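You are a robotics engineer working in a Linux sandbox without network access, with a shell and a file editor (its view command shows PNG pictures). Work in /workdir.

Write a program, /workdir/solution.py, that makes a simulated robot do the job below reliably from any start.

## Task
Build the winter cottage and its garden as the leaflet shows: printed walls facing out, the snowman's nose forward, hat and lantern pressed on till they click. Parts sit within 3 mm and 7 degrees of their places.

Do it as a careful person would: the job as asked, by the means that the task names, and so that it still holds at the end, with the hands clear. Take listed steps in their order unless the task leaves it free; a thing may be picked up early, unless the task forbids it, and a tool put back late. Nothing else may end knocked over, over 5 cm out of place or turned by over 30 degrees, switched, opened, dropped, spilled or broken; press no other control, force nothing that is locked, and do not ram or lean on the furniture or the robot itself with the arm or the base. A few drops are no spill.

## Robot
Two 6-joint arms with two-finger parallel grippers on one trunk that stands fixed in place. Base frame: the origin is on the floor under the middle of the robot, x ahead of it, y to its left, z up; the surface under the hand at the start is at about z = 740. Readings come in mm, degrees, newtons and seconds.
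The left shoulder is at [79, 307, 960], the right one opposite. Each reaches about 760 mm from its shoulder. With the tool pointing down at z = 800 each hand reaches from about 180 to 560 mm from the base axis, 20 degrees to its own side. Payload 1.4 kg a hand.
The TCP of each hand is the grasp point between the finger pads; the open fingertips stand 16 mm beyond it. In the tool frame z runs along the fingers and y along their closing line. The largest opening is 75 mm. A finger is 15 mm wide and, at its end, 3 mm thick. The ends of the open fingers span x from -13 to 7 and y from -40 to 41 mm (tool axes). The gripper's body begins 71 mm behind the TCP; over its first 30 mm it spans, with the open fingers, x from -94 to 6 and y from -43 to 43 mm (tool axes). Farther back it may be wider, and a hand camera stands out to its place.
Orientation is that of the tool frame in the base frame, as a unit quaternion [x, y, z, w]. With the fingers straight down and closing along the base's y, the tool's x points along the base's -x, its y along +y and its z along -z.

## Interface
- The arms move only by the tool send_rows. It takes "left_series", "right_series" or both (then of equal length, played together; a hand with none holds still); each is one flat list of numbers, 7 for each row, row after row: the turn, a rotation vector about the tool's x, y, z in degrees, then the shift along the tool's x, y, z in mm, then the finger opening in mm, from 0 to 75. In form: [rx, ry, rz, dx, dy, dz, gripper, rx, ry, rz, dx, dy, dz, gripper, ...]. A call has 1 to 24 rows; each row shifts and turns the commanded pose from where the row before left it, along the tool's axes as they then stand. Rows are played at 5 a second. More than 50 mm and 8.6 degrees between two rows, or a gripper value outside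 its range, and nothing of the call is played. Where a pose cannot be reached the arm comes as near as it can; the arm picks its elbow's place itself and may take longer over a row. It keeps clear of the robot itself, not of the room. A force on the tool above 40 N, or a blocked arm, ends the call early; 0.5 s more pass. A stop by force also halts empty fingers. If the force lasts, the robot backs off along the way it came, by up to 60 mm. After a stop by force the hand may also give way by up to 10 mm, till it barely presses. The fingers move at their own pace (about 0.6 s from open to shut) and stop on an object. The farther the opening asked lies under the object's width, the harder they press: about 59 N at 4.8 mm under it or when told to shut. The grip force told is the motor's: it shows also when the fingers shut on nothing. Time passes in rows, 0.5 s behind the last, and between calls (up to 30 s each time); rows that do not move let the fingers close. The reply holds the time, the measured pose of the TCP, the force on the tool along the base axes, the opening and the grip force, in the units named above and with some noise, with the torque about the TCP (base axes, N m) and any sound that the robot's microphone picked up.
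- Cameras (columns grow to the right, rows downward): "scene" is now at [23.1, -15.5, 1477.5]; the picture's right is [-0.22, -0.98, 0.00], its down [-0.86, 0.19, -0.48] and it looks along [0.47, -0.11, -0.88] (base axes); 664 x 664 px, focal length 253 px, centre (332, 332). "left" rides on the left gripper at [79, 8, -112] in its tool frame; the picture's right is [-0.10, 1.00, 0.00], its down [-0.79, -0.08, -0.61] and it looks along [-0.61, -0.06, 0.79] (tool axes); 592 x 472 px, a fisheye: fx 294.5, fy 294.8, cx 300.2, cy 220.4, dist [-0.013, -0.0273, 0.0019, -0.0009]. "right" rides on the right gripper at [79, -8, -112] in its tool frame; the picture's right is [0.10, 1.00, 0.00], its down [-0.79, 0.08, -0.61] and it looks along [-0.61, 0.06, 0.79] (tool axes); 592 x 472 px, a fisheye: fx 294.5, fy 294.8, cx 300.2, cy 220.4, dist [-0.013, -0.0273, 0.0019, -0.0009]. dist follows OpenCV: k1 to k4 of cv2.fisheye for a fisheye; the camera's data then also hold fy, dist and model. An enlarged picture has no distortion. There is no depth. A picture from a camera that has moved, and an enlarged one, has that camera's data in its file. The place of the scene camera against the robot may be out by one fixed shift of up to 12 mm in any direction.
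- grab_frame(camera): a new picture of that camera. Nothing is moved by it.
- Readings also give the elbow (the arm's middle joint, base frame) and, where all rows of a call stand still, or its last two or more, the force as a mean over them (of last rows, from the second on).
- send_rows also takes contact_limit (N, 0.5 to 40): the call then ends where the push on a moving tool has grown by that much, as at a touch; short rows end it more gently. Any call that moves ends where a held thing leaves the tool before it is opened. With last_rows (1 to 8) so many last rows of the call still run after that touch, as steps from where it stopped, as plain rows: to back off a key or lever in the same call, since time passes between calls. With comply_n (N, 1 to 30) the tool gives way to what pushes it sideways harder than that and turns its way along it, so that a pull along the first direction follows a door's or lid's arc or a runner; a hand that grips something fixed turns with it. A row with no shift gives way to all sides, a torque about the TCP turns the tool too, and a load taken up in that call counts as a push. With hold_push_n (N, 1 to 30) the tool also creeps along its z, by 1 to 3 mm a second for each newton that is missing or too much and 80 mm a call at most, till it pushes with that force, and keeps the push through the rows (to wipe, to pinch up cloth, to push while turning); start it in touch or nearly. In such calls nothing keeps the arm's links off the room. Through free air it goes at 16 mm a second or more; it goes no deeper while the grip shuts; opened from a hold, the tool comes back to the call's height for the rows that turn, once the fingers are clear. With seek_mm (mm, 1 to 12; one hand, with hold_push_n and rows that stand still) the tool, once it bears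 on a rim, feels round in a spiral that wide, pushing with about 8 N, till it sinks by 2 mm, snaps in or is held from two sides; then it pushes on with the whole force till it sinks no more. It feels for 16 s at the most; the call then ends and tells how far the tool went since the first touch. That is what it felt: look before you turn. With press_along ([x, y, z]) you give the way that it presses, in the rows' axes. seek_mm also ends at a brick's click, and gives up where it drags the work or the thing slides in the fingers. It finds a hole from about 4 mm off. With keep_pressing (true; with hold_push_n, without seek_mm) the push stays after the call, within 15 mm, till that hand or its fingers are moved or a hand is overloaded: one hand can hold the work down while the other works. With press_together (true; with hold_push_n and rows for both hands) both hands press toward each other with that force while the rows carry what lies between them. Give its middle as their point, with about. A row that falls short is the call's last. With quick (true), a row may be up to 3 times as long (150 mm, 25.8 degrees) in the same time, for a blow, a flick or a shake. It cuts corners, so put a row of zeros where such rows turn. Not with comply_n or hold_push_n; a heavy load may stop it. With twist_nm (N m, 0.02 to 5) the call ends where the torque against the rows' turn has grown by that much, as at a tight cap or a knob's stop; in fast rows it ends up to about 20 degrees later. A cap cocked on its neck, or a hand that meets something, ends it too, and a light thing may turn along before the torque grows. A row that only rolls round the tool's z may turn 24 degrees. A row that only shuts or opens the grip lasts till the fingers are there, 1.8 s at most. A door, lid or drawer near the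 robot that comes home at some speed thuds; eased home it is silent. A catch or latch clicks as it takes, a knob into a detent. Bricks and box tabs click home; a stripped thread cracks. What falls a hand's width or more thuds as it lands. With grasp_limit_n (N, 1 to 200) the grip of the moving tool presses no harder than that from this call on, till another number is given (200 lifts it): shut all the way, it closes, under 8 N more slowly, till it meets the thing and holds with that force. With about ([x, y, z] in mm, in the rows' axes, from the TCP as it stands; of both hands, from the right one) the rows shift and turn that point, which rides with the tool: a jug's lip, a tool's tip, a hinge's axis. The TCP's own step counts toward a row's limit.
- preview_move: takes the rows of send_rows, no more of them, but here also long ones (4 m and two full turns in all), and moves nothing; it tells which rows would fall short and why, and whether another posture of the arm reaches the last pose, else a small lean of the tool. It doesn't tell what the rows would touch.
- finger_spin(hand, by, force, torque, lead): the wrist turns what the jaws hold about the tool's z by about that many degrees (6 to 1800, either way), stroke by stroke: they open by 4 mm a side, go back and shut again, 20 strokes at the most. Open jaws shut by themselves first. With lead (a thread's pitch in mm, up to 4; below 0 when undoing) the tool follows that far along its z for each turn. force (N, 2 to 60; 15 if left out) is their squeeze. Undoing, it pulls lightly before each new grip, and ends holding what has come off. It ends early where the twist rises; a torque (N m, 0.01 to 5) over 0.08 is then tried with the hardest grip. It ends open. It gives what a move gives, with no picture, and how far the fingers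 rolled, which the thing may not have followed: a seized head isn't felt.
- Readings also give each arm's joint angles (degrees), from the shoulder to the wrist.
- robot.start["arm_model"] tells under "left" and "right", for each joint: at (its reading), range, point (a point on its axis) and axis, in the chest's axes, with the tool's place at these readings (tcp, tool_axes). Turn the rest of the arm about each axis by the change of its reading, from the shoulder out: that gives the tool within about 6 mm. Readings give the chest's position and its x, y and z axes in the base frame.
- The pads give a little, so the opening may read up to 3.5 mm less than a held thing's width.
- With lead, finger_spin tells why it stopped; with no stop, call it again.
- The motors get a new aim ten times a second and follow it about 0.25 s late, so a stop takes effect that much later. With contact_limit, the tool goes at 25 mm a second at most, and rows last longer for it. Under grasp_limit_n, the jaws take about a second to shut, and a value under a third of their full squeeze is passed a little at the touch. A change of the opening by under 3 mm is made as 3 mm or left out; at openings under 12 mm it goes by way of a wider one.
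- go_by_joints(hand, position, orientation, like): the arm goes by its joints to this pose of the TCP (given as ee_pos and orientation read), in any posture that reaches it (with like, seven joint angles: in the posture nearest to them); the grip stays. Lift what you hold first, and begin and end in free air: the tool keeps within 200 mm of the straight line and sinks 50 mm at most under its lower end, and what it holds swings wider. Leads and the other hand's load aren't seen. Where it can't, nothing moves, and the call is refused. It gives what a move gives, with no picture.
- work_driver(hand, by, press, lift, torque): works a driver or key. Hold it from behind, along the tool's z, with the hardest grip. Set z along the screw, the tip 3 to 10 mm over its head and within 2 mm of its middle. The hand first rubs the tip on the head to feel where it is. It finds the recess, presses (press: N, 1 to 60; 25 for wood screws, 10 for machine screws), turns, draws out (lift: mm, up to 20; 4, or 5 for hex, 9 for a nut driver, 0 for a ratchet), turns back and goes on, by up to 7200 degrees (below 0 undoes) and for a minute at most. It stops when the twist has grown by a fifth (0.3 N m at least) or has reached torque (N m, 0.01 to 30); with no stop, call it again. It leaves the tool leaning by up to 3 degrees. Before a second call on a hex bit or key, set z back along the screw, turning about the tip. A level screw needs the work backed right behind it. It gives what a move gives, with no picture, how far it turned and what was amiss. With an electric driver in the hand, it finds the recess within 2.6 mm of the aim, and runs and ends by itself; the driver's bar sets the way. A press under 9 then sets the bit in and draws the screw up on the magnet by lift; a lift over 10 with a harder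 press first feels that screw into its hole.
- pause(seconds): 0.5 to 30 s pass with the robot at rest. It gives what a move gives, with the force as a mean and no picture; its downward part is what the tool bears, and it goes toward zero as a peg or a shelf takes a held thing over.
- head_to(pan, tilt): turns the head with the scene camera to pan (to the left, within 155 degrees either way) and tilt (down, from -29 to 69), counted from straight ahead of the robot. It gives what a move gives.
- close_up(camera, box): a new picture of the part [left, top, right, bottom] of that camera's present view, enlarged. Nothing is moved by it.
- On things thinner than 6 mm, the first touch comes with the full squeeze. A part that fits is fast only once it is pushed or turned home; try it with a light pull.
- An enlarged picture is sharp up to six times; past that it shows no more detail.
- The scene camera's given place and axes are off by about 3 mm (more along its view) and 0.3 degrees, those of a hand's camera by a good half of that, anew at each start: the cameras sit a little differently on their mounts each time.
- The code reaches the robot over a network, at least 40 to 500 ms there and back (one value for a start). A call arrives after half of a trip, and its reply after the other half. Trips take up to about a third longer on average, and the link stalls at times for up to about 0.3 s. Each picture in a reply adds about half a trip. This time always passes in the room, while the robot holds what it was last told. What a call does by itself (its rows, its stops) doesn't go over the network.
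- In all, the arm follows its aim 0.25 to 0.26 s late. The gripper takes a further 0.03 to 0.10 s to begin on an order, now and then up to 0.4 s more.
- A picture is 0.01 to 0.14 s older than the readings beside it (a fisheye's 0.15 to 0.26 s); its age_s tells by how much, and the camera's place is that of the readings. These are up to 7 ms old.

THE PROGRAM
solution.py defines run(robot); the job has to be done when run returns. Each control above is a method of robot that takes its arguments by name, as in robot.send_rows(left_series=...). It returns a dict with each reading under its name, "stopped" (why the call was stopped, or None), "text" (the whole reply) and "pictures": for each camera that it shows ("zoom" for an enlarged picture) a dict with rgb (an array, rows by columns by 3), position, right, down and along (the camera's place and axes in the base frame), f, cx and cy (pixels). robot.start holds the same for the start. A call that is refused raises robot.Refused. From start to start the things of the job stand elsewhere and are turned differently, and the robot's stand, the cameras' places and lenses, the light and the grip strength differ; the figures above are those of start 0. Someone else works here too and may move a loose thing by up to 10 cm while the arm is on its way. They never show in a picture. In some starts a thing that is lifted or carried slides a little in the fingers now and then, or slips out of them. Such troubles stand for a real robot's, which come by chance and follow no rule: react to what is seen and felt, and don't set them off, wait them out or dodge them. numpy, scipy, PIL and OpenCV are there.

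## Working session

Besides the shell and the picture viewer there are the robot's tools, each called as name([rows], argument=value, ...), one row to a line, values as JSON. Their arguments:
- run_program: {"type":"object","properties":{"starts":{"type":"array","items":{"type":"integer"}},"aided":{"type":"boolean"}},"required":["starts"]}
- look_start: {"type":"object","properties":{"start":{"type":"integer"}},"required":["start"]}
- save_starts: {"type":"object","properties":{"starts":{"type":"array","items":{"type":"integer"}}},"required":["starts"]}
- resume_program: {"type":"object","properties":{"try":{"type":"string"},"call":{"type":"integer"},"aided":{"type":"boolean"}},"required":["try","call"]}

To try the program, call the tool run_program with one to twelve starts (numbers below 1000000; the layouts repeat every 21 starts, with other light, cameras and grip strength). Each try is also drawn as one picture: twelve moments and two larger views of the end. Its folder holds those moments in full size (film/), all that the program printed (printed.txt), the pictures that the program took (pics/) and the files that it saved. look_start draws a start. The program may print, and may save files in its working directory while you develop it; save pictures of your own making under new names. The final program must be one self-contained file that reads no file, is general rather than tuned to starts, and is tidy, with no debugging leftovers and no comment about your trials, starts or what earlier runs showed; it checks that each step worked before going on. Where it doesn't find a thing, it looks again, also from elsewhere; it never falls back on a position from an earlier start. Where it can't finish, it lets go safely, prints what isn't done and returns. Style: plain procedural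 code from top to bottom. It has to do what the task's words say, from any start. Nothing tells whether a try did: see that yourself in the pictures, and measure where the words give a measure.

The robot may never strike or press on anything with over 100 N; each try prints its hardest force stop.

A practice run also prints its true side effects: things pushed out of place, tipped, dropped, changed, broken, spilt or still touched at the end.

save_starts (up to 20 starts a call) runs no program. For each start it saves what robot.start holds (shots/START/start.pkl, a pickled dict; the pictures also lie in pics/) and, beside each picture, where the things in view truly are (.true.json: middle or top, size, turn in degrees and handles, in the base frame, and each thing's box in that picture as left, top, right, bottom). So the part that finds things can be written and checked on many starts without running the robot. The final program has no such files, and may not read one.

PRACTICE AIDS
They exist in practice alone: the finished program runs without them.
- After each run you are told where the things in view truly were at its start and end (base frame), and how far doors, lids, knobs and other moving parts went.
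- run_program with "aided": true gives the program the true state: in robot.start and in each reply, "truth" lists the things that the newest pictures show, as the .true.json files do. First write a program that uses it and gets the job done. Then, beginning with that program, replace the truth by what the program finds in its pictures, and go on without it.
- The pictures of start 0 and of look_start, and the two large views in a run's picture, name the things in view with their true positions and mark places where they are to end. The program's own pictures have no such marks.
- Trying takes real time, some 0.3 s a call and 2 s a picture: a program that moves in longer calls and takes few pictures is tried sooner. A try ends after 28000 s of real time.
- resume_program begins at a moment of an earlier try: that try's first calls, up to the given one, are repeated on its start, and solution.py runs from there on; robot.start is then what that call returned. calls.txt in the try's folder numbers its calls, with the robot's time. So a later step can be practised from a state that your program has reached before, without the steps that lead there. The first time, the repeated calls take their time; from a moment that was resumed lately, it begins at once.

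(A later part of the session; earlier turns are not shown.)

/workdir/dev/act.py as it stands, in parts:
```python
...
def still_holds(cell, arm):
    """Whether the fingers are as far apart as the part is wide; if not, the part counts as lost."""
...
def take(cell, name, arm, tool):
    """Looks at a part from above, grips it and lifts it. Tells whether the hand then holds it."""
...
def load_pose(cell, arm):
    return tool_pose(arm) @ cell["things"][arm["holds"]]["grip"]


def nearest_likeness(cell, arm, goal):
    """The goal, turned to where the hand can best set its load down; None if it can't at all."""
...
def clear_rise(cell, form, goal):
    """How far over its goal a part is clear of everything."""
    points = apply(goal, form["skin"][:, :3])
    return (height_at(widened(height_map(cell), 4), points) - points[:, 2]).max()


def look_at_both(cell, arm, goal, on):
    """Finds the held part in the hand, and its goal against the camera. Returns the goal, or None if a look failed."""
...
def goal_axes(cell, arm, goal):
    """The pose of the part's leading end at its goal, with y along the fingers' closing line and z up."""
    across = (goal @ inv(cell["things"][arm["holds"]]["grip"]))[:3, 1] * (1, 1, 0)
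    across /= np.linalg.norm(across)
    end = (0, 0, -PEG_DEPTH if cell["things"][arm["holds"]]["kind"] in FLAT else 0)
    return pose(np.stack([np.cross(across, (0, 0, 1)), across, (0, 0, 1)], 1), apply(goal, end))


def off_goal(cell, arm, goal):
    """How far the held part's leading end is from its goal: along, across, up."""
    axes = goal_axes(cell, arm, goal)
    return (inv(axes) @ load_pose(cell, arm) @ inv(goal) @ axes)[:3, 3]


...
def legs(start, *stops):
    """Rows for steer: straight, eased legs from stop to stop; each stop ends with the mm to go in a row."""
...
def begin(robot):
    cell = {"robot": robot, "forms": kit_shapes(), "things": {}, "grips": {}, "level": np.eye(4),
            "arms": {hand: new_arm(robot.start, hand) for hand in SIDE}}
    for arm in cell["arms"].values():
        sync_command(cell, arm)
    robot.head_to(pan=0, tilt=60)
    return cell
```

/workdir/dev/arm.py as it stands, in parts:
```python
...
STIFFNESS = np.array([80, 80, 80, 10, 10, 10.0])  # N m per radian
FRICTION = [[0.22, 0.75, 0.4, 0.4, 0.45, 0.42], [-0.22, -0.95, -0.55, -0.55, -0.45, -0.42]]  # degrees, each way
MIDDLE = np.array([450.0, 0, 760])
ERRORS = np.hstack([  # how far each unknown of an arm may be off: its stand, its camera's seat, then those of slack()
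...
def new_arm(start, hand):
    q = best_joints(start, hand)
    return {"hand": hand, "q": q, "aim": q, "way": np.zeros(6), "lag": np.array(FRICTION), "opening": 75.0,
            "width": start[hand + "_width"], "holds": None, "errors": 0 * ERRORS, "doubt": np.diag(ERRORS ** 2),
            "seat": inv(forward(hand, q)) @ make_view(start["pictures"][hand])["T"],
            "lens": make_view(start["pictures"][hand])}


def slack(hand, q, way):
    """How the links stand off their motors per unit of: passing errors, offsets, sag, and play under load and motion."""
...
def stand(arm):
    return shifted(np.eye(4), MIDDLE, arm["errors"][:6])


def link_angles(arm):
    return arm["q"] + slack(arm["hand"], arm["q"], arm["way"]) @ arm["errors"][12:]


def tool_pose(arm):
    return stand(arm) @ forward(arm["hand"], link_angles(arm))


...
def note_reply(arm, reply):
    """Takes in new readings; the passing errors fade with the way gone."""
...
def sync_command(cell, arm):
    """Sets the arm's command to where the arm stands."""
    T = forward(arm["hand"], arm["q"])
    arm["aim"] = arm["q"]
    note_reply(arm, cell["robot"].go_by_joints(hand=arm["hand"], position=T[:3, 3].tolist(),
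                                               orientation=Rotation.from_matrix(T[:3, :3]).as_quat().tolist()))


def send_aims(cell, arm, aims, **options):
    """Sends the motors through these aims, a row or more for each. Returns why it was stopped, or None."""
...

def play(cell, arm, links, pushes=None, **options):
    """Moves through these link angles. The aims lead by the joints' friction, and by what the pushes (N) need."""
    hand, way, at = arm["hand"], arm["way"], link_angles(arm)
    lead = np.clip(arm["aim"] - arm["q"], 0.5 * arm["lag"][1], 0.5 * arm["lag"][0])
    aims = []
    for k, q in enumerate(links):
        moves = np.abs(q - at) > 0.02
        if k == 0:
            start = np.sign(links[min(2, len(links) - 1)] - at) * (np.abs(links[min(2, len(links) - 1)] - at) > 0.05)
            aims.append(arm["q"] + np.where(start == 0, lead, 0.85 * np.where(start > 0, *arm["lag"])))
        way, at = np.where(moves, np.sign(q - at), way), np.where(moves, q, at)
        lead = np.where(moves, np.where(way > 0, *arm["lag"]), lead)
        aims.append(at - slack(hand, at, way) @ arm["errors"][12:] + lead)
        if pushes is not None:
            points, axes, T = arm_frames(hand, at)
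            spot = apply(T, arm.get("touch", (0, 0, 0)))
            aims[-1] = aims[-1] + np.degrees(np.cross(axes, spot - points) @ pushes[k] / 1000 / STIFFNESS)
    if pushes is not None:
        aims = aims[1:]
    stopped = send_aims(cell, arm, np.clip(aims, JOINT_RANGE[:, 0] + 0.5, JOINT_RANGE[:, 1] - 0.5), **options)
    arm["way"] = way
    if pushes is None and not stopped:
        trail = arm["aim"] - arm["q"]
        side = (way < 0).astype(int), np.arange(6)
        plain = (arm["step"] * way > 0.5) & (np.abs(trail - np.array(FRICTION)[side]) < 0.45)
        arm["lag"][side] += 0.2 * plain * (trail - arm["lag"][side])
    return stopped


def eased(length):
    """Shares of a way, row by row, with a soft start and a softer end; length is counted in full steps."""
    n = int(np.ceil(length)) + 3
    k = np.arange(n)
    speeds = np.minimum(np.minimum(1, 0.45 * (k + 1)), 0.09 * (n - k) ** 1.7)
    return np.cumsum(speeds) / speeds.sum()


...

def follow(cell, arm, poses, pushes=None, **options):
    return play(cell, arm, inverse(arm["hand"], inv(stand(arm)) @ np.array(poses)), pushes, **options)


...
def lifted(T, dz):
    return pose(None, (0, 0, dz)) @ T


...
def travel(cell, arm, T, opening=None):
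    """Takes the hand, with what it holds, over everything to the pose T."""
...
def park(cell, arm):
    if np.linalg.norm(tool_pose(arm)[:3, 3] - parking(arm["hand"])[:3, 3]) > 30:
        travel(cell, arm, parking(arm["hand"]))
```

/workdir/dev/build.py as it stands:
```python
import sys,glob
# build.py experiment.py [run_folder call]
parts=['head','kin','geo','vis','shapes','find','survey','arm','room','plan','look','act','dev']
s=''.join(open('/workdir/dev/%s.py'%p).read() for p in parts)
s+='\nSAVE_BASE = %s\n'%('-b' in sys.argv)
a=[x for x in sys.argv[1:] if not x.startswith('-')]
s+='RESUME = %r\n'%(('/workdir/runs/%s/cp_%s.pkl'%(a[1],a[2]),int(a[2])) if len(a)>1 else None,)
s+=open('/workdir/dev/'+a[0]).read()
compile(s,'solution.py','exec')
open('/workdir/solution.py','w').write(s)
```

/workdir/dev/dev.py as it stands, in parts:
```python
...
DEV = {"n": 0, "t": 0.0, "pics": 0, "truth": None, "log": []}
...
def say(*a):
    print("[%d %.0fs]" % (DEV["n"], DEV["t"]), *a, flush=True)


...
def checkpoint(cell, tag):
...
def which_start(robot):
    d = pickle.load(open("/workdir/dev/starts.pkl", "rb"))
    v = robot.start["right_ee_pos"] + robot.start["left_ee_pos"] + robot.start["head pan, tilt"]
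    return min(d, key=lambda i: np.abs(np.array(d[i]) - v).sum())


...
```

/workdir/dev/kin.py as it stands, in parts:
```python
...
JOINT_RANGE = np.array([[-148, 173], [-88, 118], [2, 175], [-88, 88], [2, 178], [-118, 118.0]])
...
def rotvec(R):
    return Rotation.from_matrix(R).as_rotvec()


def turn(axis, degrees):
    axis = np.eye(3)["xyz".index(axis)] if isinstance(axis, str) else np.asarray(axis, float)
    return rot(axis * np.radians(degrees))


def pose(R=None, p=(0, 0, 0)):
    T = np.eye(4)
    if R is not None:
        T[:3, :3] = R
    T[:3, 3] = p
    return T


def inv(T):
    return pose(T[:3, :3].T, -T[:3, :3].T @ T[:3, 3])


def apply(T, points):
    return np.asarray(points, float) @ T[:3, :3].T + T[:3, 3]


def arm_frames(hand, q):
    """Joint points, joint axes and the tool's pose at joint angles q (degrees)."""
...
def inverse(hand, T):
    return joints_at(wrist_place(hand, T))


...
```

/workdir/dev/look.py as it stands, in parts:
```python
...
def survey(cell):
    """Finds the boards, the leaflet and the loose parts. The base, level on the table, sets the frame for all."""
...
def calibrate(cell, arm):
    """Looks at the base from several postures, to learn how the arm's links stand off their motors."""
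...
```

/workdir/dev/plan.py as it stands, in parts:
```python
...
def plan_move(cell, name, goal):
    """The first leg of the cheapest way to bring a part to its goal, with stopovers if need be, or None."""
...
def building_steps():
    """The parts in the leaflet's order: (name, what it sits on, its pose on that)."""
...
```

```bash
cd /workdir/dev; cp arm.py /tmp/arm_old.py; cp act.py /tmp/act_old.py; python3 - <<'E'
s=open('arm.py').read()
s=s.replace('''FRICTION = [[0.22, 0.75, 0.4, 0.4, 0.45, 0.42], [-0.22, -0.95, -0.55, -0.55, -0.45, -0.42]]  # degrees, each way
''','''FRICTION = np.array([0.24, 0.9, 0.5, 0.48, 0.48, 0.44])  # degrees by which a turning joint trails its aim
JERK = np.array([0.2, 0.25, 0.4, 0.4, 0.4, 0.4])  # the least step of a joint that has stuck
''')
s=s.replace('''    return {"hand": hand, "q": q, "aim": q, "way": np.zeros(6), "lag": np.array(FRICTION), "opening": 75.0,
''','''    return {"hand": hand, "q": q, "aim": q, "way": np.zeros(6), "opening": 75.0,
            "lag": np.stack([0 * FRICTION, FRICTION], 1), "lag doubt": np.diag([0.1, 0.01]) * np.ones((6, 1, 1)),
''')
a=s.index('def play(');b=s.index('def eased(')
s=s[:a]+'''def levers(arm, q, spot=(0, 0, 0)):
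    """How a spot, given in the tool's axes, moves per degree of each joint."""
    points, axes, T = arm_frames(arm["hand"], q)
    return np.radians(np.cross(axes, apply(T, spot) - points)).T


def learn_lag(arm, before, aims):
    """After a free move: updates by how much each joint trails either way (its bias and its friction)."""
    bias, friction = arm["lag"].T
    expected, way = before, np.zeros(6)
    for aim in aims:
        step = np.clip(expected, aim - bias - friction, aim - bias + friction) - expected
        expected, way = expected + step, np.where(np.abs(step) > 0.02, np.sign(step), way)
    gone = np.abs(np.diff(np.vstack([before, aims]), axis=0)).sum(0)
    drift = np.minimum(np.linalg.norm(arm["q"] - before) / 30 + 0.01, 1) * np.array([0.1, 0.5, 0.7, 0.5, 0.2, 0.2]) ** 2
    doubt = arm["lag doubt"] + drift[:, None, None] * np.diag([1, 0.01])
    H = np.stack([np.ones(6), way], 1) * ((way != 0) & (gone > 2 * JERK + friction))[:, None]
    gain = np.einsum("jab,jb->ja", doubt, H)
    gain /= ((gain * H).sum(1) + (0.4 * JERK) ** 2)[:, None]
    arm["lag"] = arm["lag"] + gain * np.clip(expected - arm["q"], -1.5, 1.5)[:, None]
    arm["lag"] = np.clip(arm["lag"], np.stack([0 * FRICTION - 2.5, 0.5 * FRICTION], 1), np.stack([0 * FRICTION + 2.5, 1.6 * FRICTION], 1))
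    arm["lag doubt"] = doubt - gain[:, :, None] * np.einsum("ja,jab->jb", H, doubt)[:, None]


def play(cell, arm, links, pushes=None, spot=(0, 0, 0), **options):
    """Moves through these link angles. The aims lead by the joints' friction, and by what the pushes (N) need."""
    hand, way, at, before = arm["hand"], arm["way"], link_angles(arm), arm["q"]
    bias, friction = arm["lag"].T
    idle = np.abs(np.array(links) - at).max(0) < 0.4 * JERK
    first = links[min(2, len(links) - 1)] - at
    aims = [before + bias + 0.85 * friction * np.sign(first) * (np.abs(first) > 0.05) * ~idle] if pushes is None else []
    lead = np.zeros(6)
    for k, q in enumerate(links):
        moves = (np.abs(q - at) > 0.02) & ~idle
        way, at = np.where(moves, np.sign(q - at), way), np.where(moves, q, at)
        lead = np.where(moves, way * friction, lead)
        aims.append(at - slack(hand, at, way) @ arm["errors"][12:] + bias + lead)
        if pushes is not None:
            aims[-1] = aims[-1] + np.degrees(np.degrees(pushes[k] @ levers(arm, at, spot)) / 1000 / STIFFNESS)
    aims = np.clip(aims, JOINT_RANGE[:, 0] + 0.5, JOINT_RANGE[:, 1] - 0.5)
    stopped = send_aims(cell, arm, aims, **options)
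    arm["way"] = way
    if pushes is None and not stopped:
        learn_lag(arm, before, aims)
    return stopped


'''+s[b:]
s=s.replace('''def follow(cell, arm, poses, pushes=None, **options):
    return play(cell, arm, inverse(arm["hand"], inv(stand(arm)) @ np.array(poses)), pushes, **options)''','''def joints_for(arm, poses):
    return inverse(arm["hand"], inv(stand(arm)) @ np.array(poses))


def follow(cell, arm, poses, pushes=None, **options):
    return play(cell, arm, joints_for(arm, poses), pushes, **options)''')
open('arm.py','w').write(s)
E
cat > e10.py <<'E'

def rig(cell, arm, goal):
    axes = goal_axes(cell, arm, goal)
    tool = inv(axes) @ goal @ inv(cell["things"][arm["holds"]]["grip"])
    return axes, tool, inv(tool)[:3, 3]


def row_pose(axes, tool, row):
    row = np.hstack([row, 0, 0])
    return axes @ pose(turn("y", row[3]) @ turn("x", row[4]), row[:3]) @ tool


def go(cell, arm, goal, rows, pushes=None):
    axes, tool, spot = rig(cell, arm, goal)
    play(cell, arm, joints_for(arm, [row_pose(axes, tool, r) for r in rows]), None if pushes is None else np.array(pushes) @ axes[:3, :3].T, spot)
    return off_goal(cell, arm, goal)


def ramp(a, b, n):
    return list(np.linspace(np.hstack([a, 0, 0])[:5], np.hstack([b, 0, 0])[:5], n + 1)[1:])


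def peck(cell, arm, goal, row, mode, speed, over=2.0, push=1.0, high=9.0, more=()):
    axes, tool, spot = rig(cell, arm, goal)
    q = joints_for(arm, row_pose(axes, tool, row))
    J = levers(arm, q, spot)
    up = joints_for(arm, lifted(row_pose(axes, tool, row), 1)) - q
    if mode == "A":
        A = np.where(up < 0, -1, 1) * np.maximum(np.abs(up), [0.07, 0, 0.1, 0, 0, 0.13])
        A[[1, 3, 4]] = 0
        A[[1, 3, 4]] = np.linalg.solve(J[:, [1, 3, 4]], (0, 0, 1) - J @ A)
    elif mode == "B":
        now = link_angles(arm)
        q2 = q.copy(); q2[[0, 2, 5]] = now[[0, 2, 5]]
        q2[[1, 3, 4]] += np.linalg.solve(J[:, [1, 3, 4]], J @ (q - q2))
        q = q2
        A = np.zeros(6)
        A[[1, 3, 4]] = np.linalg.solve(J[:, [1, 3, 4]], (0, 0, 1))
    else:
        A = up
    n = int(round((high + over) / speed))
    hs = np.hstack([high * 0.6, high, high, np.linspace(high, -over, n + 1)[1:], -over])
    links = q + np.outer(hs, A)
    if mode == "B":
        links[:, 4] += np.hstack([0.6, 1.4, 1.4, np.clip((hs[3:] - 2) / (high - 2), 0, 1) * 1.4])
    links[0] = (link_angles(arm) + q) / 2 + hs[0] * A if off_goal(cell, arm, goal)[2] > row[2] - 1.5 else link_angles(arm) + (row[2] + 4 - off_goal(cell, arm, goal)[2]) * up
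    pushes = np.zeros((len(links), 3)); pushes[-1, 2] = -push
    play(cell, arm, links, pushes, spot)
    return off_goal(cell, arm, goal)


def experiment(robot):
    cell = begin(robot)
    survey(cell)
    start = which_start(robot)
    rng = np.random.default_rng(start)
    LOG = []
    name = {9: "window gable", 13: "door gable", 16: "fence 3", 8: "fence 1", 11: "side wall 1", 15: "fence 2"}[start]
    _, on, place = [s for s in building_steps() if s[0] == name][0]
    move = plan_move(cell, name, cell["things"][on]["T"] @ place)
    arm = cell["arms"][move["hand"]]
    calibrate(cell, arm)
    move = plan_move(cell, name, cell["things"][on]["T"] @ place)
    if move["hand"] != arm["hand"]:
        park(cell, arm); arm = cell["arms"][move["hand"]]; calibrate(cell, arm)
    if not take(cell, name, arm, move["tool"]): return say("no take")
    thing = cell["things"][name]
    goal, on = (cell["things"][on]["T"] @ place, on) if move["on"] == "goal" else (move["to"], move["on"])
    goal = nearest_likeness(cell, arm, goal)
    travel(cell, arm, lifted(goal, clear_rise(cell, thing["form"], goal) + 11) @ inv(thing["grip"]))
    goal = look_at_both(cell, arm, goal, on)
    say(name, on, arm["q"].round(), "lean", np.degrees(np.arccos(-tool_pose(arm)[2, 2])).round())
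    checkpoint(cell, "ready")
    def log(tag, **k):
        LOG.append(dict(k, tag=tag, off=off_goal(cell, arm, goal), q=arm["q"], aim=arm["aim"], lag=arm["lag"], n=DEV["n"], width=arm["width"],
                        rot=np.degrees(goal_axes(cell, arm, goal)[:3, :3].T @ rotvec(load_pose(cell, arm)[:3, :3] @ goal[:3, :3].T)), force=DEV["last"][arm["hand"] + "_contact_force"]))
        pickle.dump(LOG, open("log.pkl", "wb"))
        return LOG[-1]["off"]
    def relook():
        o = off_goal(cell, arm, goal)
        go(cell, arm, goal, ramp(o, (o[0], o[1], 14), 2) + ramp((o[0], o[1], 14), (0, 0, 24), 3), np.zeros((5, 3)))
        go(cell, arm, goal, legs((0, 0, 24), (0, 0, 15, 0, 4)))
        g = look_at_both(cell, arm, goal, on)
        return goal if g is None else g
    # landing on the flat
    for mode in "ABC":
        for speed in (2, 4.5):
            go(cell, arm, goal, legs(off_goal(cell, arm, goal), (0, 4, 26, 0, 9)), None)
            go(cell, arm, goal, legs(off_goal(cell, arm, goal), (0, 4.5, 15, 0, 5)))
            log("hover")
            for rep in range(5):
                peck(cell, arm, goal, (0, 4.5, 10), mode, speed)
                log("land", mode=mode, speed=speed, rep=rep)
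    goal = relook()
    # static window
    shift = np.zeros(2)
    for k in range(30):
        if k % 10 == 9: goal = relook()
        aim = rng.uniform(-1.3, 1.3, 2)
        o = peck(cell, arm, goal, (*(aim - shift), 10), "A", 3.5, 3.5, 1.0)
        log("peck", want=aim)
        if o[2] > 8: shift += 0.35 * np.clip(o[:2] - aim - shift * 0, -2, 2)
        if not still_holds(cell, arm): return
    goal = relook()
    # funnels
    for k in range(16):
        if k % 4 == 3: goal = relook()
        tilt, roll, fy = 6 * (-1) ** (k // 8), -6 * (k % 2), (1.5, 3)[k // 2 % 2]
        side = rng.choice([-1, 1]); roll *= side
        y0 = side * (-1.8 + rng.uniform(-0.7, 0.7))
        s = np.sign(tilt)
        rim = 10 + 20 * np.sin(np.radians(abs(tilt))) + 0.026 * abs(roll)
        o = off_goal(cell, arm, goal)
        go(cell, arm, goal, ramp(o, (o[0], o[1], 15), 2) + ramp((o[0], o[1], 15), (-4 * s, y0, rim + 6, tilt, roll), 3), np.zeros((5, 3)))
        peck(cell, arm, goal, (-4 * s, y0, rim, tilt, roll), "A", 3.5)
        o = log("f0", tilt=tilt, roll=roll, fy=fy, side=side, y0=y0, rim=rim)
        rows = ramp((-4 * s, y0, rim - 2, tilt, roll), (-4 * s, 1.5 * side, rim - 2, tilt, roll), 6)
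        back = ramp(rows[-1], (-4 * s, 0, rim - 4, tilt, roll), 3)
        go(cell, arm, goal, rows + back, [(0, side * fy * (i + 1) / 6, -1) for i in range(6)] + [(0, side * fy * (2 - i) / 3, -1.5) for i in range(3)])
        o = log("f1")
        if o[2] < rim - 1.5:
            rows = ramp((-4 * s, 0, rim - 4, tilt, roll), (1 * s, 0, rim - 4, tilt, roll / 2), 3) + ramp((1 * s, 0, rim - 4, tilt, roll / 2), (1 * s, 0, 4, 0, 0), 4) + ramp((s, 0, 4), (0, 0, -1.5), 3)
            go(cell, arm, goal, rows, [(s * f, 0, -1) for f in (0.5, 1, 1.5, 1.5, 1.5, 1, 0.5, 0, 0, 0)])
            log("f2")
        if not still_holds(cell, arm): return
    # the built-in seek
    for k in range(4):
        goal = relook()
        aim = rng.uniform(1, 2, 2) * rng.choice([-1, 1], 2)
        go(cell, arm, goal, legs(off_goal(cell, arm, goal), (*aim, 11.5, 0, 3)))
        log("s0")
        t = DEV["t"]
        r = robot.send_rows(**{arm["hand"] + "_series": [0, 0, 0, 0, 0, 0, 0] * 3}, hold_push_n=(4, 8)[k % 2], seek_mm=5, press_along=(-tool_pose(arm)[2, :3]).tolist())
        note_reply(arm, r); sync_command(cell, arm)
        log("s1", text=r["text"], took=DEV["t"] - t, stopped=r["stopped"])
        if not still_holds(cell, arm): return
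    relook()
    print("\n" * 30)
E
python3 build.py e10.py
```

```text
(no output)
```

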